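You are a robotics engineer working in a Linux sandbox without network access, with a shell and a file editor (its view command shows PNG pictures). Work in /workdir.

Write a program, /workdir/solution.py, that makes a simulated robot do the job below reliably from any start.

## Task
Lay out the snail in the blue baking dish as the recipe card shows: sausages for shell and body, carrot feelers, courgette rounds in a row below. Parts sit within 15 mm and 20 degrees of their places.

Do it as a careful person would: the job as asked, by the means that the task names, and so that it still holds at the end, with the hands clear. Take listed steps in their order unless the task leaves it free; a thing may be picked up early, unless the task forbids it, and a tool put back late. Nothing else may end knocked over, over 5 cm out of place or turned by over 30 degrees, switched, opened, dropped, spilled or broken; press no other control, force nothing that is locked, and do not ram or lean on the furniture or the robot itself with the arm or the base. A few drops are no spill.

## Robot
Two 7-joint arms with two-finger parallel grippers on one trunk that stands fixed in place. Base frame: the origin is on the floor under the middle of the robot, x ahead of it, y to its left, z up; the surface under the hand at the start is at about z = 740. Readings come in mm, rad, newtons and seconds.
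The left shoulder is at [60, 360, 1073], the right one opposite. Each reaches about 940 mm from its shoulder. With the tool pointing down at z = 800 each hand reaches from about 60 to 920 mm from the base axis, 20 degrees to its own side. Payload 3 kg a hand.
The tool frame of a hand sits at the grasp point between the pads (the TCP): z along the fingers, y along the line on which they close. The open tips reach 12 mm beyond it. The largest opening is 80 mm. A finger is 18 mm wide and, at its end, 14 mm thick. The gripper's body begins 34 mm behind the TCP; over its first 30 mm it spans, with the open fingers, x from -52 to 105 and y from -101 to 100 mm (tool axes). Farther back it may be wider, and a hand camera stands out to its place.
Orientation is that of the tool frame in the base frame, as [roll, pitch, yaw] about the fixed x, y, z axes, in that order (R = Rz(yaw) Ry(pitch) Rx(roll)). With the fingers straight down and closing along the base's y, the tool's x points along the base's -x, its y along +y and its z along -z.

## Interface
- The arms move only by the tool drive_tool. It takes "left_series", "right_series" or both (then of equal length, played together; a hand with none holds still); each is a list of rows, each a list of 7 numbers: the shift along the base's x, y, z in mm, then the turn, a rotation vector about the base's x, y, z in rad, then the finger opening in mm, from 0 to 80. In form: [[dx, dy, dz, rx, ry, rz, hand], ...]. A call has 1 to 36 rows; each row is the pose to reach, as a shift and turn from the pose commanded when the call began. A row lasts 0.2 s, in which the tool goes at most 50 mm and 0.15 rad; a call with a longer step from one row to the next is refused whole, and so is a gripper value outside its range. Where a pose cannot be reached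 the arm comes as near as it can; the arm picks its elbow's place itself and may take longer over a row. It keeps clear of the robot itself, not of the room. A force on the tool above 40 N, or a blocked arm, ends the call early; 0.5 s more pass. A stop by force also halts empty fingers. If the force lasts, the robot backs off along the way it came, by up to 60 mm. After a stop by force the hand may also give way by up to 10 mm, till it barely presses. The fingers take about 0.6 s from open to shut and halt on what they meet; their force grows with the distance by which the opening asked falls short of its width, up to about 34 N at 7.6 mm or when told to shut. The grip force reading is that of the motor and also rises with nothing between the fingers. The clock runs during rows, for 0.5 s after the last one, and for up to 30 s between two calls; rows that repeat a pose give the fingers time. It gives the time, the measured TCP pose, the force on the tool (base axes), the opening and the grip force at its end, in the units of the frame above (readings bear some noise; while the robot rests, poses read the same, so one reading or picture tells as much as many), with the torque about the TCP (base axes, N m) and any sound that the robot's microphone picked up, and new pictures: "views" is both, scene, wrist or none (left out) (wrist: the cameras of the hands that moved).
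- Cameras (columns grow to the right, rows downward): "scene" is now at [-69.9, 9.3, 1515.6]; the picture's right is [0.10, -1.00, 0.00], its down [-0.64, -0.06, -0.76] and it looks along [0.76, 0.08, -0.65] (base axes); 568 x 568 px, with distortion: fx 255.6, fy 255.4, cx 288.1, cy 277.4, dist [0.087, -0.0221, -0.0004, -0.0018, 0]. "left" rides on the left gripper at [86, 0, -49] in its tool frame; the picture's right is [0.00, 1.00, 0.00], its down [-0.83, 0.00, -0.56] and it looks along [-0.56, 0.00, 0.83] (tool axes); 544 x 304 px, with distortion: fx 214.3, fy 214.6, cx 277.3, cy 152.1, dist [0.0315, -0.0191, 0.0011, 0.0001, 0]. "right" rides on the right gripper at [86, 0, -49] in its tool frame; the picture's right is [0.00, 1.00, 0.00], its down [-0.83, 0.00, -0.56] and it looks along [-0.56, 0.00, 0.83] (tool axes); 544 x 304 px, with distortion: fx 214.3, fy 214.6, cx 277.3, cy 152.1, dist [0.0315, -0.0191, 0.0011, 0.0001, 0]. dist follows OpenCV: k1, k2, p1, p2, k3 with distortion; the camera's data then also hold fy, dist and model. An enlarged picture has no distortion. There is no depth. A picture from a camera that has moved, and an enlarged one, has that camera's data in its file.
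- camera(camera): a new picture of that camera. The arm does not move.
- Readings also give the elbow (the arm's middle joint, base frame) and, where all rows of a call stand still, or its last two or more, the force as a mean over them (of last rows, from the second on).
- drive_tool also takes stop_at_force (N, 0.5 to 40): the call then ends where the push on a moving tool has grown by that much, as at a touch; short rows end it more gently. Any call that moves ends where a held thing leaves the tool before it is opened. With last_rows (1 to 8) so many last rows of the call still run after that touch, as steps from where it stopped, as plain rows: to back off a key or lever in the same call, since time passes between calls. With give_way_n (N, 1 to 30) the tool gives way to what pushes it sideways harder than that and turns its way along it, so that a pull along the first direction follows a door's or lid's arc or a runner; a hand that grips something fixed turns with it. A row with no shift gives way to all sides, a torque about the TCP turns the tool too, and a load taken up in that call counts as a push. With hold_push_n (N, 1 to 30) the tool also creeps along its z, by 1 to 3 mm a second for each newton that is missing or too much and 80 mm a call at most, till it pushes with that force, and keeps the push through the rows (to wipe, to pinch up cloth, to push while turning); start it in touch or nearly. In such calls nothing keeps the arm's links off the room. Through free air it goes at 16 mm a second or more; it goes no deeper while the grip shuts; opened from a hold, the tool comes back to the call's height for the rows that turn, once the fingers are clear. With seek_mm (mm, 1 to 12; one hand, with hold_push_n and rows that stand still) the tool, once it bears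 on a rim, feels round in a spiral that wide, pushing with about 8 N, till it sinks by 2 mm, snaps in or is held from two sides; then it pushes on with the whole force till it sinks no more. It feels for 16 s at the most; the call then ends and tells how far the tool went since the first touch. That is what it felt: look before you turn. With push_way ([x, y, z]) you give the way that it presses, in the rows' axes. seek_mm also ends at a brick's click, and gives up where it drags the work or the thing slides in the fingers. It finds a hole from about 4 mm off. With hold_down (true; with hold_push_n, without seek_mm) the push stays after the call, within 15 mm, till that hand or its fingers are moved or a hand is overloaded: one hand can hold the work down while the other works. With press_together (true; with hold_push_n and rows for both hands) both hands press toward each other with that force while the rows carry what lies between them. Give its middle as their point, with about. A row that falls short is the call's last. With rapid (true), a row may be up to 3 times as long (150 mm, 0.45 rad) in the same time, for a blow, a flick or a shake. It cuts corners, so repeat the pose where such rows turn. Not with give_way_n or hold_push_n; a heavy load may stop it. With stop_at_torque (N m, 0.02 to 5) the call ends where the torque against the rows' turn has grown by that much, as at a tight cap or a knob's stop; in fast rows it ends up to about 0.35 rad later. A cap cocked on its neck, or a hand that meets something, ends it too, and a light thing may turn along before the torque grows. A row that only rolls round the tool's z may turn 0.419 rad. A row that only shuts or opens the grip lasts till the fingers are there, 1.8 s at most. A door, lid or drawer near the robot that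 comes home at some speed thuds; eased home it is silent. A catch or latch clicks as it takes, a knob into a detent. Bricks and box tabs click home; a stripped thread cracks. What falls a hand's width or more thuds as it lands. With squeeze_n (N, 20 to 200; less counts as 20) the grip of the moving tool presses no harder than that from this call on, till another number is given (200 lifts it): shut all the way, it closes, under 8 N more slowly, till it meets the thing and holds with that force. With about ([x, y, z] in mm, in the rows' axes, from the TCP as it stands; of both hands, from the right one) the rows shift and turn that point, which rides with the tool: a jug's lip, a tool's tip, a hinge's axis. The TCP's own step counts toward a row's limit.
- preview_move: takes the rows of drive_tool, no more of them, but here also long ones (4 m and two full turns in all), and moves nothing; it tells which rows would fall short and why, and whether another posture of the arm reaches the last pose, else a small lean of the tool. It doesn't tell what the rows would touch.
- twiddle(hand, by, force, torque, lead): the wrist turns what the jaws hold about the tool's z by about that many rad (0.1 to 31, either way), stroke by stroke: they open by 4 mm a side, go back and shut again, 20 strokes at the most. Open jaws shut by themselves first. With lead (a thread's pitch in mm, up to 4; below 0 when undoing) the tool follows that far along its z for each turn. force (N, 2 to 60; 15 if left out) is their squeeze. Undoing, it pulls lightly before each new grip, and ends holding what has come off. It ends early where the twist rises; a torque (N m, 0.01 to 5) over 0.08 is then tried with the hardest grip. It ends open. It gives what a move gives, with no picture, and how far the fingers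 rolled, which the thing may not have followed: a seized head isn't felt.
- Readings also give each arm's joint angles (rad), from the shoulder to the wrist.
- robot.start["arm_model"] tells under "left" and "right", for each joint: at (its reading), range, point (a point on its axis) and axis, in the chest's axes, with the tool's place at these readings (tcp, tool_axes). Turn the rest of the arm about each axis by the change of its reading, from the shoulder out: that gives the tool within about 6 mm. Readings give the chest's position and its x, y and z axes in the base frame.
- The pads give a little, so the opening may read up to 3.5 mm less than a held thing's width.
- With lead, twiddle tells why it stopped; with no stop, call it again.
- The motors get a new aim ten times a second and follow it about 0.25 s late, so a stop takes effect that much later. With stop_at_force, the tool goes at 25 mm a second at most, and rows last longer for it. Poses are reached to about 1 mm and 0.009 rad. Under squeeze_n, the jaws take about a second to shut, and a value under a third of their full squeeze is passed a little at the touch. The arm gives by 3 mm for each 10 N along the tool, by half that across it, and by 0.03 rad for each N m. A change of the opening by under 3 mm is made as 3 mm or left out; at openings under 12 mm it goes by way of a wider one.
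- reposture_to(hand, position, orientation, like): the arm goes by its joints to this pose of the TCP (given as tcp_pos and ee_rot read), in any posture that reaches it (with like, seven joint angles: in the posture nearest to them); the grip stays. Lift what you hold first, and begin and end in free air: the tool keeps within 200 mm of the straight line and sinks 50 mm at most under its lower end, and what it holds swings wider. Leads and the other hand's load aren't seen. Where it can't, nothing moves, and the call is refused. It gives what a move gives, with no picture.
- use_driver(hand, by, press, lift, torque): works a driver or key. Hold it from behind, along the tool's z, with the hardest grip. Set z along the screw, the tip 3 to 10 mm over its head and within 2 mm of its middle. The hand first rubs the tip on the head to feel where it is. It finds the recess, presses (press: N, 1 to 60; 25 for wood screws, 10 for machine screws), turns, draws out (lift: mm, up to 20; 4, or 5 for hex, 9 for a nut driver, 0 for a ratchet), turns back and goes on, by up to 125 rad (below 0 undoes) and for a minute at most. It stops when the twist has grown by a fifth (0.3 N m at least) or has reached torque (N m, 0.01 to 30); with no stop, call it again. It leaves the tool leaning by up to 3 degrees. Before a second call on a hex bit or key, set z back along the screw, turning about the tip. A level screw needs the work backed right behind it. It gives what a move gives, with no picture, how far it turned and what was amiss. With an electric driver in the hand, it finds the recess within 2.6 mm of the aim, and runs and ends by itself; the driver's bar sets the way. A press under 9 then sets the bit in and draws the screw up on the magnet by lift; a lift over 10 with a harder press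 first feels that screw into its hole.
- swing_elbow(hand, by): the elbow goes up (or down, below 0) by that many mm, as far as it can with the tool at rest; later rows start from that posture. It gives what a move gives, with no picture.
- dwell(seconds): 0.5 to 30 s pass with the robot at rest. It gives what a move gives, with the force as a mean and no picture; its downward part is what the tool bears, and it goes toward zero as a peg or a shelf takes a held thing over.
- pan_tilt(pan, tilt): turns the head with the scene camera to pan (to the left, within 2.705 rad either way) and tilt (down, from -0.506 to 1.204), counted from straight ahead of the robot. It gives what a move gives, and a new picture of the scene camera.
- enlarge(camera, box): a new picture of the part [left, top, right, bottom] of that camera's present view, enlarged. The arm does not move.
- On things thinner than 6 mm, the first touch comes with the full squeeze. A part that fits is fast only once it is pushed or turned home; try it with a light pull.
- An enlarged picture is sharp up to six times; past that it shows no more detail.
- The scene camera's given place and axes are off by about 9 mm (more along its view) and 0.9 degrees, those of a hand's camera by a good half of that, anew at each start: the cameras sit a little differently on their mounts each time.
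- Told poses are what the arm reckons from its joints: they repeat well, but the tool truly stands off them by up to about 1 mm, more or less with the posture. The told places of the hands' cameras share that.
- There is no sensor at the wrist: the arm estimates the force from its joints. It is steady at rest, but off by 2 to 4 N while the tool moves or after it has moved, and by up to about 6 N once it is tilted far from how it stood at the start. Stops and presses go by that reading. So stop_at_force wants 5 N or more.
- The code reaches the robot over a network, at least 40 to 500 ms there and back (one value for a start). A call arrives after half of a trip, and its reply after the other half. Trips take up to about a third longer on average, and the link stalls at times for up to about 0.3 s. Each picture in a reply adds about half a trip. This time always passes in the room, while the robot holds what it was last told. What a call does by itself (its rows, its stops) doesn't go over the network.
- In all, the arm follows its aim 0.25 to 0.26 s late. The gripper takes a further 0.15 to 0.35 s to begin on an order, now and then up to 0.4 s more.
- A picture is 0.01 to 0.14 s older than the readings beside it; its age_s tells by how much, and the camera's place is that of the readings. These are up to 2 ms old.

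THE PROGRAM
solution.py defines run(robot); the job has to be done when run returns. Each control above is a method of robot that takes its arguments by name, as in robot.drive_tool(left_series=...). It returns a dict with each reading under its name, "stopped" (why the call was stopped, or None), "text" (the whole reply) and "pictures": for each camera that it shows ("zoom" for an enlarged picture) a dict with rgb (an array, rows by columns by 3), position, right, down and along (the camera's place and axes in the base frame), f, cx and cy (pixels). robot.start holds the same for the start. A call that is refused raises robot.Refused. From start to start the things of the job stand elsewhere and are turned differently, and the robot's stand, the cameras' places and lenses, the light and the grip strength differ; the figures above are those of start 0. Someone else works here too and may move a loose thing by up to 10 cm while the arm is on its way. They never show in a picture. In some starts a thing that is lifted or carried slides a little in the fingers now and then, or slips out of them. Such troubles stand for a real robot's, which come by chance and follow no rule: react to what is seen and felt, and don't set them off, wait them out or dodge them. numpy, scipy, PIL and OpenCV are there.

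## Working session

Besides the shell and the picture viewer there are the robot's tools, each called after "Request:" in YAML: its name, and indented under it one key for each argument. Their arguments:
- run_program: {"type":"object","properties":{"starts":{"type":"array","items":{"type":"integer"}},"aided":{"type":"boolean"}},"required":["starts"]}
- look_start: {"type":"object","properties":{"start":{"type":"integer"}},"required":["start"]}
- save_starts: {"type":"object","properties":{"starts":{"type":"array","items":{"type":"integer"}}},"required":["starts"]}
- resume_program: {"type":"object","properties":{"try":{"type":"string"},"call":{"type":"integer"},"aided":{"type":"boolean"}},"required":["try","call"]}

Start 0 reads:
time_s: 0.0
left_tcp_pos: [571.4, 249.9, 1005.7]
left_ee_rot: [3.138, 0.0, 3.136]
left_ft_force: [0.0, 0.0, 0.0]
left_torque: [0.0, 0.0, 0.0]
left_opening: 80.0
left_gripper_force: 0.0
left_joint angles: [0.131, 0.005, 0.082, 2.241, -0.005, 0.897, 0.211]
left_elbow: [142.1, 342.0, 1388.9]
right_tcp_pos: [544.6, -202.5, 1078.9]
right_ee_rot: [-3.142, 0.0, 3.142]
right_ft_force: [0.0, 0.0, 0.0]
right_torque: [0.0, 0.0, 0.0]
right_opening: 80.0
right_gripper_force: 0.0
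right_joint angles: [0.213, -0.119, 0.099, 2.187, 0.014, 1.073, 0.304]
right_elbow: [100.9, -343.0, 1397.0]
chest position: [0.0, -0.0, 1072.8]
chest axes: [[1.0, 0.0004, 0.0], [-0.0004, 1.0, 0.0], [0.0, 0.0, 1.0]]
head pan, tilt: [0.099, 0.703]
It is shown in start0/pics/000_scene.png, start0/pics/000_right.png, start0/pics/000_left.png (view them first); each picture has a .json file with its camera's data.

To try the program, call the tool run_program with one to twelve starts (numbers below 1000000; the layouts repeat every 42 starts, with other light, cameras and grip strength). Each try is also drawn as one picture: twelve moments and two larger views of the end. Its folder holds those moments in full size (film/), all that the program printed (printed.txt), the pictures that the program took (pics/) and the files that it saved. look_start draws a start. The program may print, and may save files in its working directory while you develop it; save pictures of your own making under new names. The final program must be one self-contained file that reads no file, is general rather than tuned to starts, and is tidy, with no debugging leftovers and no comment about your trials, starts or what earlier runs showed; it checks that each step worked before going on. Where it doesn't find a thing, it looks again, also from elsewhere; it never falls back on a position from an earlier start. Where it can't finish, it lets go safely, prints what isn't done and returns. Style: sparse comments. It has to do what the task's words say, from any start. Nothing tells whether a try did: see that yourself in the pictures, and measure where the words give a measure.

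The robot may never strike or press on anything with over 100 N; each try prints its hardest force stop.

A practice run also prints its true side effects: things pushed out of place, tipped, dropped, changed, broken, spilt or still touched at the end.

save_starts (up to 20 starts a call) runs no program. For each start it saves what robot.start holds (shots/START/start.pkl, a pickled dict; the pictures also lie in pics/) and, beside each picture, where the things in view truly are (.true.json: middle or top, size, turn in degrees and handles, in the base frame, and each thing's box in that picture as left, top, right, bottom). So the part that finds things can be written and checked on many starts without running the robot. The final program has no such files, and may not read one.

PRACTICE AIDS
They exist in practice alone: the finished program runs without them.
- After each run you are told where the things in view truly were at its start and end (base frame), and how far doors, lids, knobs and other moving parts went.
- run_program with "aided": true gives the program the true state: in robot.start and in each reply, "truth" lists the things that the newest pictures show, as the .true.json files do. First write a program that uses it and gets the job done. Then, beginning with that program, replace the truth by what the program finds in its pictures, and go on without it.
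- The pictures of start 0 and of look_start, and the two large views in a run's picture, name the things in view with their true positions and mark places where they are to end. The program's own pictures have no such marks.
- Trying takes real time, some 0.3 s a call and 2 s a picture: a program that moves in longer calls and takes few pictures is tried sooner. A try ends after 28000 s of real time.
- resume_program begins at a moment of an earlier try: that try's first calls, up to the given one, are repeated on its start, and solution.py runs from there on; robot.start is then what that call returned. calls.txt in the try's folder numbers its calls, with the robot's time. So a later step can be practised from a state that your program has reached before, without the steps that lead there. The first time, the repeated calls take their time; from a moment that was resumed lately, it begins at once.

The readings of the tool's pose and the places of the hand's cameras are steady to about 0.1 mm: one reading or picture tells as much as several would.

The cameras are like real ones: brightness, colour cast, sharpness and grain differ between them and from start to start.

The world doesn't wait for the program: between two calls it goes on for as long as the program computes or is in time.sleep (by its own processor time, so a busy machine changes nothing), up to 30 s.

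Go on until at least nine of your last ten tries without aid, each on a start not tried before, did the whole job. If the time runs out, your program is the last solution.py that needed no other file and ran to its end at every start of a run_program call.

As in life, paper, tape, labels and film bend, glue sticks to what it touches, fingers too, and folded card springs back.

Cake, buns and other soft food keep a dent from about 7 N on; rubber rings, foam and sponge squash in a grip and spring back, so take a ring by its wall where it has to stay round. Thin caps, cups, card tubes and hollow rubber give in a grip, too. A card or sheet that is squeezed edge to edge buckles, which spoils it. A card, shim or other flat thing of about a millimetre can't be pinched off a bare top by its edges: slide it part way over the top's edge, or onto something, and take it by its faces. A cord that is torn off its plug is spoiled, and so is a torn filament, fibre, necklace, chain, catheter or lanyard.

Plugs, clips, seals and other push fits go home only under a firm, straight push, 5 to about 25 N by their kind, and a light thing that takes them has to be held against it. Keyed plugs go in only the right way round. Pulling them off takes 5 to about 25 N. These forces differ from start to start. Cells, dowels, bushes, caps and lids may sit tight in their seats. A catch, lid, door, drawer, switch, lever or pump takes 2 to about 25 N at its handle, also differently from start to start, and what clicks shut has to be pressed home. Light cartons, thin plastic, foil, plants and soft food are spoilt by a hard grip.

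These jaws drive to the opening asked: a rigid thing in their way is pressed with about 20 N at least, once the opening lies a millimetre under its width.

```bash
cd /workdir; ls -laR . | head -50; cat start0/pics/*.json; nproc; free -g
```

```text
.:
total 16
drwxr-xr-x  4 agent agent 4096 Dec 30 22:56 .
drwxr-xr-x 22 root  root  4096 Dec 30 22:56 ..
drwxr-xr-x  2 agent agent 4096 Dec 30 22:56 pics
drwxr-xr-x  3 agent agent 4096 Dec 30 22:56 start0

./pics:
total 8
drwxr-xr-x 2 agent agent 4096 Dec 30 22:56 .
drwxr-xr-x 4 agent agent 4096 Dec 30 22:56 ..

./start0:
total 12
drwxr-xr-x 3 agent agent 4096 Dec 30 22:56 .
drwxr-xr-x 4 agent agent 4096 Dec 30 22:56 ..
drwxr-xr-x 2 agent agent 4096 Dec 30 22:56 pics

./start0/pics:
total 928
drwxr-xr-x 2 agent agent   4096 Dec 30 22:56 .
drwxr-xr-x 3 agent agent   4096 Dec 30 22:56 ..
-rw-r--r-- 1 agent agent    265 Jan  1  1970 000_left.json
-rw-r--r-- 1 agent agent 255056 Jan  1  1970 000_left.png
-rw-r--r-- 1 agent agent    273 Jan  1  1970 000_right.json
-rw-r--r-- 1 agent agent 258774 Jan  1  1970 000_right.png
-rw-r--r-- 1 agent agent    272 Jan  1  1970 000_scene.json
-rw-r--r-- 1 agent agent 406948 Jan  1  1970 000_scene.png
{"position": [485.4, 250.8, 1055.1], "right": [0.0057, 1.0, 0.0039], "down": [0.827, -0.0069, 0.562], "along": [0.562, 0.0, -0.8271], "f": 214.3, "cx": 277.3, "cy": 152.1, "fy": 214.6, "dist": [0.0315, -0.0191, 0.0011, 0.0001, 0], "model": "radial", "age_s": 0.041}{"position": [458.7, -202.1, 1128.4], "right": [-0.0007, 1.0, -0.0002], "down": [0.8268, 0.0007, 0.5626], "along": [0.5626, 0.0003, -0.8268], "f": 214.3, "cx": 277.3, "cy": 152.1, "fy": 214.6, "dist": [0.0315, -0.0191, 0.0011, 0.0001, 0], "model": "radial", "age_s": 0.046}{"position": [-69.9, 9.3, 1515.6], "right": [0.099, -0.9951, 0.0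], "down": [-0.6437, -0.0641, -0.7626], "along": [0.7588, 0.0755, -0.6469], "f": 255.6, "cx": 288.1, "cy": 277.4, "fy": 255.4, "dist": [0.087, -0.0221, -0.0004, -0.0018, 0], "model": "radial", "age_s": 0.047}2
               total        used        free      shared  buff/cache   available
Mem:               3           0           3           0           0           3
Swap:              0           0           0
```

View /workdir/start0/pics/000_scene.png

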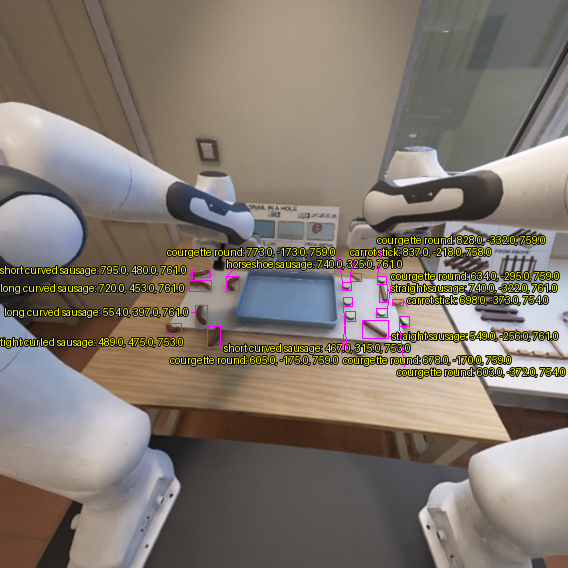

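View /workdir/start0/pics/000_right.png

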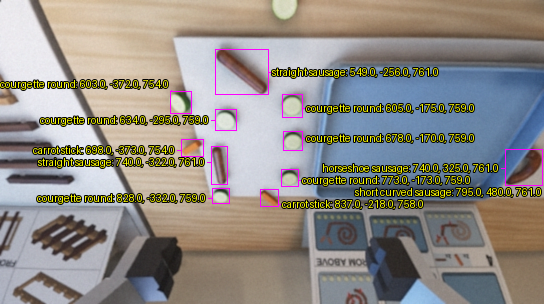

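View /workdir/start0/pics/000_left.png

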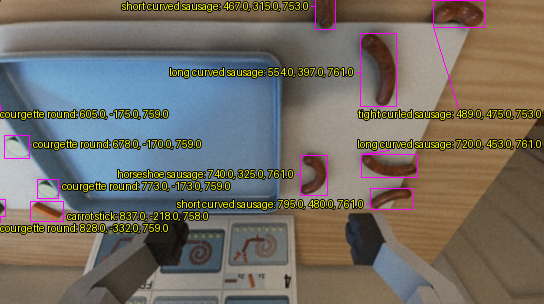

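Request:
save_starts:
  starts: [0,1,2,3,4,5,6,7,8,9,10,11,12,13,14,15,16,17,18,19]

```text
shots/0: start.pkl, pics/000_scene.true.json, pics/000_right.true.json, pics/000_left.true.json
shots/1: start.pkl, pics/000_scene.true.json, pics/000_right.true.json, pics/000_left.true.json
shots/2: start.pkl, pics/000_scene.true.json, pics/000_right.true.json, pics/000_left.true.json
shots/3: start.pkl, pics/000_scene.true.json, pics/000_right.true.json, pics/000_left.true.json
shots/4: start.pkl, pics/000_scene.true.json, pics/000_right.true.json, pics/000_left.true.json
shots/5: start.pkl, pics/000_scene.true.json, pics/000_right.true.json, pics/000_left.true.json
shots/6: start.pkl, pics/000_scene.true.json, pics/000_right.true.json, pics/000_left.true.json
shots/7: start.pkl, pics/000_scene.true.json, pics/000_right.true.json, pics/000_left.true.json
shots/8: start.pkl, pics/000_scene.true.json, pics/000_right.true.json, pics/000_left.true.json
shots/9: start.pkl, pics/000_scene.true.json, pics/000_right.true.json, pics/000_left.true.json
shots/10: start.pkl, pics/000_scene.true.json, pics/000_right.true.json, pics/000_left.true.json
shots/11: start.pkl, pics/000_scene.true.json, pics/000_right.true.json, pics/000_left.true.json
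shots/12: start.pkl, pics/000_scene.true.json, pics/000_right.true.json, pics/000_left.true.json
shots/13: start.pkl, pics/000_scene.true.json, pics/000_right.true.json, pics/000_left.true.json
shots/14: start.pkl, pics/000_scene.true.json, pics/000_right.true.json, pics/000_left.true.json
shots/15: start.pkl, pics/000_scene.true.json, pics/000_right.true.json, pics/000_left.true.json
shots/16: start.pkl, pics/000_scene.true.json, pics/000_right.true.json, pics/000_left.true.json
shots/17: start.pkl, pics/000_scene.true.json, pics/000_right.true.json, pics/000_left.true.json
shots/18: start.pkl, pics/000_scene.true.json, pics/000_right.true.json, pics/000_left.true.json
shots/19: start.pkl, pics/000_scene.true.json, pics/000_right.true.json, pics/000_left.true.json
```

Request:
look_start:
  start: 1

```text
time_s: 0.0
left_tcp_pos: [598.7, 288.2, 1091.4]
left_ee_rot: [-3.141, 0.0, -3.142]
left_ft_force: [0.0, 0.0, 0.0]
left_torque: [0.0, 0.0, 0.0]
left_opening: 80.2
left_gripper_force: 0.1
left_joint angles: [0.087, -0.026, 0.045, 2.047, 0.002, 1.122, 0.133]
left_elbow: [133.1, 349.9, 1390.9]
right_tcp_pos: [596.3, -297.9, 1040.4]
right_ee_rot: [-3.141, 0.0, -3.138]
right_ft_force: [0.0, 0.0, 0.0]
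right_torque: [0.0, 0.0, 0.0]
right_opening: 80.2
right_gripper_force: 0.0
right_joint angles: [0.096, 0.009, 0.019, 2.14, 0.0, 0.993, 0.112]
right_elbow: [144.9, -350.1, 1388.0]
chest position: [-0.1, 0.1, 1073.1]
chest axes: [[1.0, 0.0004, 0.0], [-0.0004, 1.0, 0.0], [0.0, 0.0, 1.0]]
head pan, tilt: [0.105, 0.756]
pictures: runs/002_start1/pics/000_scene.png, runs/002_start1/pics/000_right.png, runs/002_start1/pics/000_left.png
```

```bash
cd /workdir; cat shots/0/pics/000_scene.true.json; echo; cat shots/1/pics/000_scene.true.json; ls shots/0/pics; python -c "
import pickle
d=pickle.load(open('shots/0/start.pkl','rb'))
for k,v in d.items():
    if k!='pictures': print(k, v)
print({k:list(v) for k,v in d['pictures'].items()})
"; python -V; pip list 2>/dev/null
```

```text
{"time_s": 0.0, "things": [{"name": "tight curled sausage", "centre": [489.0, 475.0, 753.0], "size": [52.0, 28.0, 18.0], "yaw": 84.0, "tilt": 52, "foot_top_z": [733.0, 773.0], "box": [165, 323, 181, 333]}, {"name": "horseshoe sausage", "centre": [740.0, 325.0, 761.0], "size": [90.0, 45.0, 18.0], "yaw": 0.0, "tilt": 0, "foot_top_z": [752.0, 770.0], "box": [226, 276, 239, 291]}, {"name": "short curved sausage", "centre": [467.0, 315.0, 753.0], "size": [78.0, 27.0, 18.0], "yaw": 172.0, "tilt": 44, "foot_top_z": [731.0, 774.0], "box": [207, 326, 220, 347]}, {"name": "short curved sausage", "centre": [795.0, 480.0, 761.0], "size": [78.0, 27.0, 18.0], "yaw": 120.0, "tilt": 0, "foot_top_z": [752.0, 770.0], "box": [192, 269, 210, 277]}, {"name": "long curved sausage", "centre": [720.0, 453.0, 761.0], "size": [102.0, 31.0, 18.0], "yaw": -104.0, "tilt": 0, "foot_top_z": [752.0, 770.0], "box": [189, 280, 211, 291]}, {"name": "long curved sausage", "centre": [554.0, 397.0, 761.0], "size": [102.0, 31.0, 18.0], "yaw":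 28.0, "tilt": 0, "foot_top_z": [752.0, 770.0], "box": [195, 305, 207, 325]}, {"name": "straight sausage", "centre": [549.0, -256.0, 761.0], "size": [95.0, 19.0, 18.0], "yaw": -130.0, "tilt": 0, "foot_top_z": [752.0, 770.0], "box": [362, 320, 388, 338]}, {"name": "straight sausage", "centre": [740.0, -322.0, 761.0], "size": [95.0, 19.0, 18.0], "yaw": 0.0, "tilt": 0, "foot_top_z": [752.0, 770.0], "box": [379, 284, 387, 302]}, {"name": "carrot stick", "centre": [698.0, -373.0, 754.0], "size": [50.0, 13.0, 13.0], "yaw": 127.0, "tilt": 20, "foot_top_z": [740.0, 768.0], "box": [392, 299, 403, 305]}, {"name": "carrot stick", "centre": [837.0, -218.0, 758.0], "size": [50.0, 13.0, 13.0], "yaw": 41.0, "tilt": 0, "foot_top_z": [752.0, 765.0], "box": [350, 273, 361, 281]}, {"name": "courgette round", "centre": [773.0, -173.0, 759.0], "size": [36.0, 36.0, 14.0], "yaw": -42.0, "tilt": 0, "foot_top_z": [752.0, 766.0], "box": [342, 282, 351, 290]}, {"name": "courgette round", "centre": [634.0, -295.0, 759.0], "size": [36.0, 36.0, 14.0], "yaw": 100.0, "tilt": 0, "foot_top_z": [752.0, 766.0], "box": [376, 308, 387, 317]}, {"name": "courgette round", "centre": [678.0, -170.0, 759.0], "size": [36.0, 36.0, 14.0], "yaw": 95.0, "tilt": 0, "foot_top_z": [752.0, 766.0], "box": [343, 297, 352, 306]}, {"name": "courgette round", "centre": [828.0, -332.0, 759.0], "size": [36.0, 36.0, 14.0], "yaw": 49.0, "tilt": 0, "foot_top_z": [752.0, 766.0], "box": [377, 276, 386, 284]}, {"name": "courgette round", "centre": [605.0, -175.0, 759.0], "size": [36.0, 36.0, 14.0], "yaw": 110.0, "tilt": 0, "foot_top_z": [752.0, 766.0], "box": [345, 311, 355, 321]}, {"name": "courgette round", "centre": [603.0, -372.0, 754.0], "size": [36.0, 36.0, 14.0], "yaw": -147.0, "tilt": 25, "foot_top_z": [737.0, 771.0], "box": [399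, 316, 409, 326]}]}
{"time_s": 0.0, "things": [{"name": "tight curled sausage", "centre": [532.0, 265.0, 752.0], "size": [52.0, 28.0, 18.0], "yaw": 86.0, "tilt": 45, "foot_top_z": [733.0, 772.0], "box": [222, 311, 237, 320]}, {"name": "horseshoe sausage", "centre": [877.0, 540.0, 761.0], "size": [90.0, 45.0, 18.0], "yaw": -136.0, "tilt": 0, "foot_top_z": [752.0, 771.0], "box": [178, 243, 193, 255]}, {"name": "short curved sausage", "centre": [545.0, 379.0, 760.0], "size": [78.0, 27.0, 18.0], "yaw": 24.0, "tilt": 23, "foot_top_z": [736.0, 784.0], "box": [194, 298, 204, 319]}, {"name": "short curved sausage", "centre": [715.0, 433.0, 761.0], "size": [78.0, 27.0, 18.0], "yaw": 86.0, "tilt": 0, "foot_top_z": [752.0, 770.0], "box": [189, 270, 209, 278]}, {"name": "long curved sausage", "centre": [736.0, 556.0, 759.0], "size": [102.0, 31.0, 18.0], "yaw": 101.0, "tilt": 26, "foot_top_z": [737.0, 781.0], "box": [158, 265, 184, 273]}, {"name": "long curved sausage", "centre": [591.0, 503.0, 761.0], "size": [102.0, 31.0, 18.0], "yaw": 69.0, "tilt": 0, "foot_top_z": [752.0, 770.0], "box": [158, 288, 182, 302]}, {"name": "straight sausage", "centre": [514.0, -194.0, 749.0], "size": [95.0, 19.0, 18.0], "yaw": -72.0, "tilt": 180, "foot_top_z": [740.0, 758.0], "box": [350, 326, 377, 336]}, {"name": "straight sausage", "centre": [790.0, -272.0, 761.0], "size": [95.0, 19.0, 18.0], "yaw": 0.0, "tilt": 0, "foot_top_z": [752.0, 770.0], "box": [372, 266, 380, 284]}, {"name": "carrot stick", "centre": [901.0, -190.0, 755.0], "size": [50.0, 13.0, 13.0], "yaw": 31.0, "tilt": 21, "foot_top_z": [740.0, 770.0], "box": [349, 254, 358, 260]}, {"name": "carrot stick", "centre": [703.0, -322.0, 746.0], "size": [50.0, 13.0, 13.0], "yaw": -170.0, "tilt": 0, "foot_top_z": [740.0, 753.0], "box": [388, 288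, 397, 300]}, {"name": "courgette round", "centre": [784.0, -107.0, 759.0], "size": [36.0, 36.0, 14.0], "yaw": -13.0, "tilt": 0, "foot_top_z": [752.0, 766.0], "box": [330, 269, 339, 277]}, {"name": "courgette round", "centre": [879.0, -268.0, 759.0], "size": [36.0, 36.0, 14.0], "yaw": 147.0, "tilt": 0, "foot_top_z": [752.0, 766.0], "box": [368, 257, 377, 265]}, {"name": "courgette round", "centre": [720.0, -125.0, 759.0], "size": [36.0, 36.0, 14.0], "yaw": 10.0, "tilt": 0, "foot_top_z": [752.0, 766.0], "box": [335, 280, 345, 289]}, {"name": "courgette round", "centre": [772.0, -205.0, 759.0], "size": [36.0, 36.0, 14.0], "yaw": 0.0, "tilt": 0, "foot_top_z": [752.0, 766.0], "box": [355, 273, 364, 281]}, {"name": "courgette round", "centre": [516.0, -89.0, 747.0], "size": [36.0, 36.0, 14.0], "yaw": -38.0, "tilt": 0, "foot_top_z": [740.0, 754.0], "box": [326, 322, 337, 333]}, {"name": "courgette round", "centre": [657.0, -216.0, 759.0], "size": [36.0, 36.0, 14.0], "yaw": 160.0, "tilt": 0, "foot_top_z": [752.0, 766.0], "box": [361, 294, 371, 303]}]}000_left.json
000_left.png
000_left.true.json
000_right.json
000_right.png
000_right.true.json
000_scene.json
000_scene.png
000_scene.true.json
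stopped None
text time_s: 0.0
left_tcp_pos: [571.4, 249.9, 1005.7]
left_ee_rot: [3.138, 0.0, 3.136]
left_ft_force: [0.0, 0.0, 0.0]
left_torque: [0.0, 0.0, 0.0]
left_opening: 80.0
left_gripper_force: 0.0
left_joint angles: [0.131, 0.005, 0.082, 2.241, -0.005, 0.897, 0.211]
left_elbow: [142.1, 342.0, 1388.9]
right_tcp_pos: [544.6, -202.5, 1078.9]
right_ee_rot: [-3.142, 0.0, 3.142]
right_ft_force: [0.0, 0.0, 0.0]
right_torque: [0.0, 0.0, 0.0]
right_opening: 80.0
right_gripper_force: 0.0
right_joint angles: [0.213, -0.119, 0.099, 2.187, 0.014, 1.073, 0.304]
right_elbow: [100.9, -343.0, 1397.0]
chest position: [0.0, -0.0, 1072.8]
chest axes: [[1.0, 0.0004, 0.0], [-0.0004, 1.0, 0.0], [0.0, 0.0, 1.0]]
head pan, tilt: [0.099, 0.703]
time_s 0.0
left_tcp_pos [571.4, 249.9, 1005.7]
left_ee_rot [3.138, 0.0, 3.136]
left_ft_force [0.0, 0.0, 0.0]
left_torque [0.0, 0.0, 0.0]
left_opening 80.0
left_gripper_force 0.0
left_joint angles [0.131, 0.005, 0.082, 2.241, -0.005, 0.897, 0.211]
left_elbow [142.1, 342.0, 1388.9]
right_tcp_pos [544.6, -202.5, 1078.9]
right_ee_rot [-3.142, 0.0, 3.142]
right_ft_force [0.0, 0.0, 0.0]
right_torque [0.0, 0.0, 0.0]
right_opening 80.0
right_gripper_force 0.0
right_joint angles [0.213, -0.119, 0.099, 2.187, 0.014, 1.073, 0.304]
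right_elbow [100.9, -343.0, 1397.0]
chest position [0.0, -0.0, 1072.8]
chest axes [[1.0, 0.0004, 0.0], [-0.0004, 1.0, 0.0], [0.0, 0.0, 1.0]]
head pan, tilt [0.099, 0.703]
arm_model {'left': {'at': [0.13125, 0.00576, 0.08255, 2.24083, -0.00541, 0.8964, 0.21101], 'range': [[-2.86234, 2.86234], [-1.72788, 1.72788], [-2.86234, 2.86234], [0.10472, 3.03687], [-2.86234, 2.86234], [-0.57596, 3.12414], [-3.64774, 2.07694]], 'point': [[60.0, 360.0, 0.0], [60.0, 360.0, 0.0], [61.8, 359.8, 316.0], [142.4, 342.3, 315.5], [485.6, 267.7, 139.7], [485.6, 267.7, 139.7], [571.5, 249.1, 32.6]], 'axis': [[0.0, 0.0, -1.0], [0.1309, 0.9914, 0.0], [-0.0058, 0.0008, -1.0], [0.2121, 0.9772, -0.0005], [-0.7624, 0.1658, 0.6255], [0.2154, 0.9765, 0.0037], [0.0006, -0.0039, 1.0]], 'slides': [False, False, False, False, False, False, False], 'tcp': [571.4, 249.5, -67.4], 'tool_axes': [[-1.0, 0.0061, 0.0006], [0.0061, 1.0, 0.0039], [-0.0006, 0.0039, -1.0]]}, 'right': {'at': [0.21206, -0.11903, 0.09896, 2.18672, 0.01309, 1.07338, 0.30386], 'range': [[-2.86234, 2.86234], [-1.72788, 1.72788], [-2.86234, 2.86234], [0.10472, 3.03687], [-2.86234, 2.86234], [-0.57596, 3.12414], [-3.64774, 2.07694]], 'point': [[60.0, -360.0, 0.0], [60.0, -360.0, 0.0], [23.3, -367.9, 313.8], [101.3, -342.8, 323.5], [460.5, -228.9, 212.8], [460.5, -228.9, 212.8], [544.5, -202.6, 105.8]], 'axis': [[0.0, 0.0, 1.0], [-0.2105, 0.9776, 0.0], [-0.1161, -0.025, 0.9929], [-0.3055, 0.9521, -0.0117], [0.8385, 0.2631, -0.4772], [-0.2995, 0.9541, -0.0002], [0.0001, -0.0002, -1.0]], 'slides': [False, False, False, False, False, False, False], 'tcp': [544.5, -202.6, 5.8], 'tool_axes': [[-1.0, -0.0004, -0.0001], [-0.0004, 1.0, -0.0002], [0.0001, -0.0002, -1.0]]}}
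{'scene': ['position', 'right', 'down', 'along', 'f', 'cx', 'cy', 'fy', 'dist', 'model', 'age_s', 'rgb'], 'right': ['position', 'right', 'down', 'along', 'f', 'cx', 'cy', 'fy', 'dist', 'model', 'age_s', 'rgb'], 'left': ['position', 'right', 'down', 'along', 'f', 'cx', 'cy', 'fy', 'dist', 'model', 'age_s', 'rgb']}
Python 3.13.15
```

View /workdir/runs/002_start1/pics/000_scene.png

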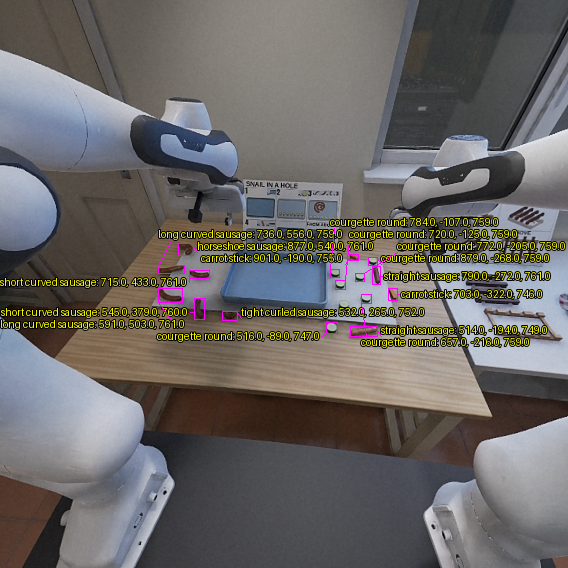

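```bash
cd /workdir; cat > solution.py <<'E'
import numpy as np
def run(robot):
    r=robot.drive_tool(left_series=[[0,40*i,0,0,0,0,80] for i in range(1,5)], right_series=[[0,-40*i,0,0,0,0,80] for i in range(1,5)], views="both")
    print(r['text'])
    r=robot.enlarge(camera="scene", box=[230,165,360,295])
    print(r['text']); print({k:v for k,v in r['pictures']['zoom'].items() if k!='rgb'}, r['pictures']['zoom']['rgb'].shape)
    r=robot.enlarge(camera="scene", box=[240,170,340,270])
    r=robot.enlarge(camera="scene", box=[140,170,430,370])
    print(r.get('truth'))
E
```

```text
(no output)
```

Request:
run_program:
  starts: [0,1]
  aided: true

```text
start 0: the program ran to its end; ended at 5 s after 4 calls; force stops 0; side effects: none; picture: runs/003_start0/film.png
truly, at the start (base frame, mm): tight curled sausage middle [489.0, 475.0, 753.0], turned 84.0 degrees; horseshoe sausage middle [740.0, 325.0, 761.0], turned 0.0 degrees; short curved sausage middle [467.0, 315.0, 753.0], turned 172.0 degrees; short curved sausage middle [795.0, 480.0, 761.0], turned 120.0 degrees; long curved sausage middle [720.0, 453.0, 761.0], turned -104.0 degrees; long curved sausage middle [554.0, 397.0, 761.0], turned 28.0 degrees; straight sausage middle [549.0, -256.0, 761.0], turned -130.0 degrees; straight sausage middle [740.0, -322.0, 761.0], turned 0.0 degrees; carrot stick middle [698.0, -373.0, 754.0], turned 127.0 degrees; carrot stick middle [837.0, -218.0, 758.0], turned 41.0 degrees; courgette round middle [773.0, -173.0, 759.0], turned -42.0 degrees; courgette round middle [634.0, -295.0, 759.0], turned 100.0 degrees; courgette round middle [678.0, -170.0, 759.0], turned 95.0 degrees; courgette round middle [828.0, -332.0, 759.0], turned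 49.0 degrees; courgette round middle [605.0, -175.0, 759.0], turned 110.0 degrees; courgette round middle [603.0, -372.0, 754.0], turned -147.0 degrees
truly, at the end (base frame, mm): tight curled sausage middle [489.0, 475.0, 753.0], turned 84.0 degrees; horseshoe sausage middle [740.0, 325.0, 761.0], turned 0.0 degrees; short curved sausage middle [467.0, 315.0, 753.0], turned 172.0 degrees; short curved sausage middle [795.0, 480.0, 761.0], turned 120.0 degrees; long curved sausage middle [720.0, 453.0, 761.0], turned -104.0 degrees; long curved sausage middle [554.0, 397.0, 761.0], turned 28.0 degrees; straight sausage middle [549.0, -256.0, 761.0], turned -130.0 degrees; straight sausage middle [740.0, -322.0, 761.0], turned 0.0 degrees; carrot stick middle [698.0, -373.0, 754.0], turned 127.0 degrees; carrot stick middle [837.0, -218.0, 758.0], turned 41.0 degrees; courgette round middle [773.0, -173.0, 759.0], turned -42.0 degrees; courgette round middle [634.0, -295.0, 759.0], turned 100.0 degrees; courgette round middle [678.0, -170.0, 759.0], turned 95.0 degrees; courgette round middle [828.0, -332.0, 759.0], turned 49.0 degrees; courgette round middle [605.0, -175.0, 759.0], turned 110.0 degrees; courgette round middle [603.0, -372.0, 754.0], turned -147.0 degrees
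ray([-0.6438, -0.0638, -0.7626]), 'along': array([ 0.7588,  0.0752, -0.6469]), 'f': 1123.3, 'cx': 253.7, 'cy': 488.6, 'age_s': 0.043} (568, 568, 3)
[{'name': 'tight curled sausage', 'centre': [489.0, 475.0, 753.0], 'size': [52.0, 28.0, 18.0], 'yaw': 84.0, 'tilt': 52, 'foot_top_z': [733.0, 773.0]}, {'name': 'horseshoe sausage', 'centre': [740.0, 325.0, 761.0], 'size': [90.0, 45.0, 18.0], 'yaw': 0.0, 'tilt': 0, 'foot_top_z': [752.0, 770.0]}, {'name': 'short curved sausage', 'centre': [467.0, 315.0, 753.0], 'size': [78.0, 27.0, 18.0], 'yaw': 172.0, 'tilt': 44, 'foot_top_z': [731.0, 774.0]}, {'name': 'short curved sausage', 'centre': [795.0, 480.0, 761.0], 'size': [78.0, 27.0, 18.0], 'yaw': 120.0, 'tilt': 0, 'foot_top_z': [752.0, 770.0]}, {'name': 'long curved sausage', 'centre': [720.0, 453.0, 761.0], 'size': [102.0, 31.0, 18.0], 'yaw': -104.0, 'tilt': 0, 'foot_top_z': [752.0, 770.0]}, {'name': 'long curved sausage', 'centre': [554.0, 397.0, 761.0], 'size': [102.0, 31.0, 18.0], 'yaw': 28.0, 'tilt': 0, 'foot_top_z': [752.0, 770.0]}, {'name': 'straight sausage', 'centre': [549.0, -256.0, 761.0], 'size': [95.0, 19.0, 18.0], 'yaw': -130.0, 'tilt': 0, 'foot_top_z': [752.0, 770.0]}, {'name': 'straight sausage', 'centre': [740.0, -322.0, 761.0], 'size': [95.0, 19.0, 18.0], 'yaw': 0.0, 'tilt': 0, 'foot_top_z': [752.0, 770.0]}, {'name': 'carrot stick', 'centre': [698.0, -373.0, 754.0], 'size': [50.0, 13.0, 13.0], 'yaw': 127.0, 'tilt': 20, 'foot_top_z': [740.0, 768.0]}, {'name': 'carrot stick', 'centre': [837.0, -218.0, 758.0], 'size': [50.0, 13.0, 13.0], 'yaw': 41.0, 'tilt': 0, 'foot_top_z': [752.0, 765.0]}, {'name': 'courgette round', 'centre': [773.0, -173.0, 759.0], 'size': [36.0, 36.0, 14.0], 'yaw': -42.0, 'tilt': 0, 'foot_top_z': [752.0, 766.0]}, {'name': 'courgette round', 'centre':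 [634.0, -295.0, 759.0], 'size': [36.0, 36.0, 14.0], 'yaw': 100.0, 'tilt': 0, 'foot_top_z': [752.0, 766.0]}, {'name': 'courgette round', 'centre': [678.0, -170.0, 759.0], 'size': [36.0, 36.0, 14.0], 'yaw': 95.0, 'tilt': 0, 'foot_top_z': [752.0, 766.0]}, {'name': 'courgette round', 'centre': [828.0, -332.0, 759.0], 'size': [36.0, 36.0, 14.0], 'yaw': 49.0, 'tilt': 0, 'foot_top_z': [752.0, 766.0]}, {'name': 'courgette round', 'centre': [605.0, -175.0, 759.0], 'size': [36.0, 36.0, 14.0], 'yaw': 110.0, 'tilt': 0, 'foot_top_z': [752.0, 766.0]}, {'name': 'courgette round', 'centre': [603.0, -372.0, 754.0], 'size': [36.0, 36.0, 14.0], 'yaw': -147.0, 'tilt': 25, 'foot_top_z': [737.0, 771.0]}]

start 1: the program ran to its end; ended at 3 s after 4 calls; force stops 0; side effects: none; picture: runs/003_start1/film.png
truly, at the start (base frame, mm): tight curled sausage middle [532.0, 265.0, 752.0], turned 86.0 degrees; horseshoe sausage middle [877.0, 540.0, 761.0], turned -136.0 degrees; short curved sausage middle [545.0, 379.0, 760.0], turned 24.0 degrees; short curved sausage middle [715.0, 433.0, 761.0], turned 86.0 degrees; long curved sausage middle [736.0, 556.0, 759.0], turned 101.0 degrees; long curved sausage middle [591.0, 503.0, 761.0], turned 69.0 degrees; straight sausage middle [514.0, -194.0, 749.0], turned -72.0 degrees; straight sausage middle [790.0, -272.0, 761.0], turned 0.0 degrees; carrot stick middle [901.0, -190.0, 755.0], turned 31.0 degrees; carrot stick middle [703.0, -322.0, 746.0], turned -170.0 degrees; courgette round middle [784.0, -107.0, 759.0], turned -13.0 degrees; courgette round middle [879.0, -268.0, 759.0], turned 147.0 degrees; courgette round middle [720.0, -125.0, 759.0], turned 10.0 degrees; courgette round middle [772.0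, -205.0, 759.0], turned 0.0 degrees; courgette round middle [516.0, -89.0, 747.0], turned -38.0 degrees; courgette round middle [657.0, -216.0, 759.0], turned 160.0 degrees
truly, at the end (base frame, mm): tight curled sausage middle [532.0, 265.0, 752.0], turned 86.0 degrees; horseshoe sausage middle [877.0, 540.0, 761.0], turned -136.0 degrees; short curved sausage middle [545.0, 379.0, 760.0], turned 24.0 degrees; short curved sausage middle [715.0, 433.0, 761.0], turned 86.0 degrees; long curved sausage middle [736.0, 556.0, 759.0], turned 101.0 degrees; long curved sausage middle [591.0, 503.0, 761.0], turned 69.0 degrees; straight sausage middle [514.0, -194.0, 749.0], turned -72.0 degrees; straight sausage middle [790.0, -272.0, 761.0], turned 0.0 degrees; carrot stick middle [901.0, -190.0, 755.0], turned 31.0 degrees; carrot stick middle [703.0, -322.0, 746.0], turned -170.0 degrees; courgette round middle [784.0, -107.0, 759.0], turned -13.0 degrees; courgette round middle [879.0, -268.0, 759.0], turned 147.0 degrees; courgette round middle [720.0, -125.0, 759.0], turned 10.0 degrees; courgette round middle [772.0, -205.0, 759.0], turned 0.0 degrees; courgette round middle [516.0, -89.0, 747.0], turned -38.0 degrees; courgette round middle [657.0, -216.0, 759.0], turned 160.0 degrees
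rray([-0.6818, -0.0718, -0.728 ]), 'along': array([ 0.724 ,  0.0762, -0.6855]), 'f': 1221.0, 'cx': 253.6, 'cy': 488.9, 'age_s': 0.043} (568, 568, 3)
[{'name': 'tight curled sausage', 'centre': [532.0, 265.0, 752.0], 'size': [52.0, 28.0, 18.0], 'yaw': 86.0, 'tilt': 45, 'foot_top_z': [733.0, 772.0]}, {'name': 'horseshoe sausage', 'centre': [877.0, 540.0, 761.0], 'size': [90.0, 45.0, 18.0], 'yaw': -136.0, 'tilt': 0, 'foot_top_z': [752.0, 771.0]}, {'name': 'short curved sausage', 'centre': [545.0, 379.0, 760.0], 'size': [78.0, 27.0, 18.0], 'yaw': 24.0, 'tilt': 23, 'foot_top_z': [736.0, 784.0]}, {'name': 'short curved sausage', 'centre': [715.0, 433.0, 761.0], 'size': [78.0, 27.0, 18.0], 'yaw': 86.0, 'tilt': 0, 'foot_top_z': [752.0, 770.0]}, {'name': 'long curved sausage', 'centre': [736.0, 556.0, 759.0], 'size': [102.0, 31.0, 18.0], 'yaw': 101.0, 'tilt': 26, 'foot_top_z': [737.0, 781.0]}, {'name': 'long curved sausage', 'centre': [591.0, 503.0, 761.0], 'size': [102.0, 31.0, 18.0], 'yaw': 69.0, 'tilt': 0, 'foot_top_z': [752.0, 770.0]}, {'name': 'straight sausage', 'centre': [514.0, -194.0, 749.0], 'size': [95.0, 19.0, 18.0], 'yaw': -72.0, 'tilt': 180, 'foot_top_z': [740.0, 758.0]}, {'name': 'straight sausage', 'centre': [790.0, -272.0, 761.0], 'size': [95.0, 19.0, 18.0], 'yaw': 0.0, 'tilt': 0, 'foot_top_z': [752.0, 770.0]}, {'name': 'carrot stick', 'centre': [901.0, -190.0, 755.0], 'size': [50.0, 13.0, 13.0], 'yaw': 31.0, 'tilt': 21, 'foot_top_z': [740.0, 770.0]}, {'name': 'carrot stick', 'centre': [703.0, -322.0, 746.0], 'size': [50.0, 13.0, 13.0], 'yaw': -170.0, 'tilt': 0, 'foot_top_z': [740.0, 753.0]}, {'name': 'courgette round', 'centre': [784.0, -107.0, 759.0], 'size': [36.0, 36.0, 14.0], 'yaw': -13.0, 'tilt': 0, 'foot_top_z': [752.0, 766.0]}, {'name': 'courgette round',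 'centre': [879.0, -268.0, 759.0], 'size': [36.0, 36.0, 14.0], 'yaw': 147.0, 'tilt': 0, 'foot_top_z': [752.0, 766.0]}, {'name': 'courgette round', 'centre': [720.0, -125.0, 759.0], 'size': [36.0, 36.0, 14.0], 'yaw': 10.0, 'tilt': 0, 'foot_top_z': [752.0, 766.0]}, {'name': 'courgette round', 'centre': [772.0, -205.0, 759.0], 'size': [36.0, 36.0, 14.0], 'yaw': 0.0, 'tilt': 0, 'foot_top_z': [752.0, 766.0]}, {'name': 'courgette round', 'centre': [516.0, -89.0, 747.0], 'size': [36.0, 36.0, 14.0], 'yaw': -38.0, 'tilt': 0, 'foot_top_z': [740.0, 754.0]}, {'name': 'courgette round', 'centre': [657.0, -216.0, 759.0], 'size': [36.0, 36.0, 14.0], 'yaw': 160.0, 'tilt': 0, 'foot_top_z': [752.0, 766.0]}]
```

```bash
cd /workdir; ls -R runs/003_start0; cat runs/003_start0/calls.txt; cat runs/003_start0/printed.txt | head -40
```

```text
runs/003_start0:
calls.txt
film
film.png
pics
printed.txt
solution.py

runs/003_start0/film:
00_0s.png
01_0s.png
02_0s.png
03_2s.png
04_2s.png
05_2s.png
06_2s.png
07_2s.png
08_2s.png
09_5s.png
10_5s.png
11_5s.png

runs/003_start0/pics:
000_left.json
000_left.png
000_right.json
000_right.png
000_scene.json
000_scene.png
001_left.json
001_left.png
001_right.json
001_right.png
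001_scene.json
001_scene.png
002_zoom.json
002_zoom.png
003_zoom.json
003_zoom.png
004_zoom.json
004_zoom.png
1 1.7 s drive_tool
2 2.8 s enlarge
3 3.4 s enlarge
4 4.1 s enlarge
time_s: 1.7
left_tcp_pos: [571.4, 409.6, 1005.5]
left_ee_rot: [3.14, -0.002, 3.136]
left_ft_force: [0.1, 0.6, -0.1]
left_torque: [-0.04, 0.07, -0.05]
left_opening: 80.0
left_gripper_force: 0.0
left_joint angles: [-0.023, -0.021, -0.073, 2.272, -0.005, 0.89, -0.098]
left_elbow: [135.8, 368.1, 1391.0]
right_tcp_pos: [544.0, -363.4, 1078.9]
right_ee_rot: [3.14, 0.0, 3.142]
right_ft_force: [-1.3, -0.6, -1.2]
right_torque: [0.09, -0.12, 0.02]
right_opening: 80.0
right_gripper_force: 0.0
right_joint angles: [0.073, -0.195, -0.077, 2.269, -0.016, 1.066, 0.003]
right_elbow: [79.9, -364.9, 1399.0]
left joints allow a turn about the tool's z of: [3.491, -2.094]
right joints allow a turn about the tool's z of: [2.094, -3.665]
chest position: [0.0, -0.0, 1072.8]
chest axes: [[1.0, 0.0, 0.0], [0.0, 1.0, 0.0], [0.0, 0.0, 1.0]]
head pan, tilt: [0.099, 0.703]
4.39 times; it has an f, cx and cy of its own
{'position': array([ -69.9,    9.4, 1515.6]), 'right': array([ 0.0987, -0.9951,  0.    ]), 'down': array([-0.6438, -0.0638, -0.7626]), 'along': array([ 0.7588,  0.0752, -0.6469]), 'f': 1123.3, 'cx': 253.7, 'cy': 488.6, 'age_s': 0.043} (568, 568, 3)
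[{'name': 'tight curled sausage', 'centre': [489.0, 475.0, 753.0], 'size': [52.0, 28.0, 18.0], 'yaw': 84.0, 'tilt': 52, 'foot_top_z': [733.0, 773.0]}, {'name': 'horseshoe sausage', 'centre': [740.0, 325.0, 761.0], 'size': [90.0, 45.0, 18.0], 'yaw': 0.0, 'tilt': 0, 'foot_top_z': [752.0, 770.0]}, {'name': 'short curved sausage', 'centre': [467.0, 315.0, 753.0], 'size': [78.0, 27.0, 18.0], 'yaw': 172.0, 'tilt': 44, 'foot_top_z': [731.0, 774.0]}, {'name': 'short curved sausage', 'centre': [795.0, 480.0, 761.0], 'size': [78.0, 27.0, 18.0], 'yaw': 120.0, 'tilt': 0, 'foot_top_z': [752.0, 770.0]}, {'name': 'long curved sausage', 'centre': [720.0, 453.0, 761.0], 'size': [102.0, 31.0, 18.0], 'yaw': -104.0, 'tilt': 0, 'foot_top_z': [752.0, 770.0]}, {'name': 'long curved sausage', 'centre': [554.0, 397.0, 761.0], 'size': [102.0, 31.0, 18.0], 'yaw': 28.0, 'tilt': 0, 'foot_top_z': [752.0, 770.0]}, {'name': 'straight sausage', 'centre': [549.0, -256.0, 761.0], 'size': [95.0, 19.0, 18.0], 'yaw': -130.0, 'tilt': 0, 'foot_top_z': [752.0, 770.0]}, {'name': 'straight sausage', 'centre': [740.0, -322.0, 761.0], 'size': [95.0, 19.0, 18.0], 'yaw': 0.0, 'tilt': 0, 'foot_top_z': [752.0, 770.0]}, {'name': 'carrot stick', 'centre': [698.0, -373.0, 754.0], 'size': [50.0, 13.0, 13.0], 'yaw': 127.0, 'tilt': 20, 'foot_top_z': [740.0, 768.0]}, {'name': 'carrot stick', 'centre': [837.0, -218.0, 758.0], 'size': [50.0, 13.0, 13.0], 'yaw': 41.0, 'tilt': 0, 'foot_top_z': [752.0, 765.0]}, {'name': 'courgette round', 'centre': [773.0, -173.0, 759.0], 'size': [36.0, 36.0, 14.0], 'yaw': -42.0, 'tilt': 0, 'foot_top_z': [752.0, 766.0]}, {'name': 'courgette round', 'centre': [634.0, -295.0, 759.0], 'size': [36.0, 36.0, 14.0], 'yaw': 100.0, 'tilt': 0, 'foot_top_z': [752.0, 766.0]}, {'name': 'courgette round', 'centre':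 [678.0, -170.0, 759.0], 'size': [36.0, 36.0, 14.0], 'yaw': 95.0, 'tilt': 0, 'foot_top_z': [752.0, 766.0]}, {'name': 'courgette round', 'centre': [828.0, -332.0, 759.0], 'size': [36.0, 36.0, 14.0], 'yaw': 49.0, 'tilt': 0, 'foot_top_z': [752.0, 766.0]}, {'name': 'courgette round', 'centre': [605.0, -175.0, 759.0], 'size': [36.0, 36.0, 14.0], 'yaw': 110.0, 'tilt': 0, 'foot_top_z': [752.0, 766.0]}, {'name': 'courgette round', 'centre': [603.0, -372.0, 754.0], 'size': [36.0, 36.0, 14.0], 'yaw': -147.0, 'tilt': 25, 'foot_top_z': [737.0, 771.0]}]
```

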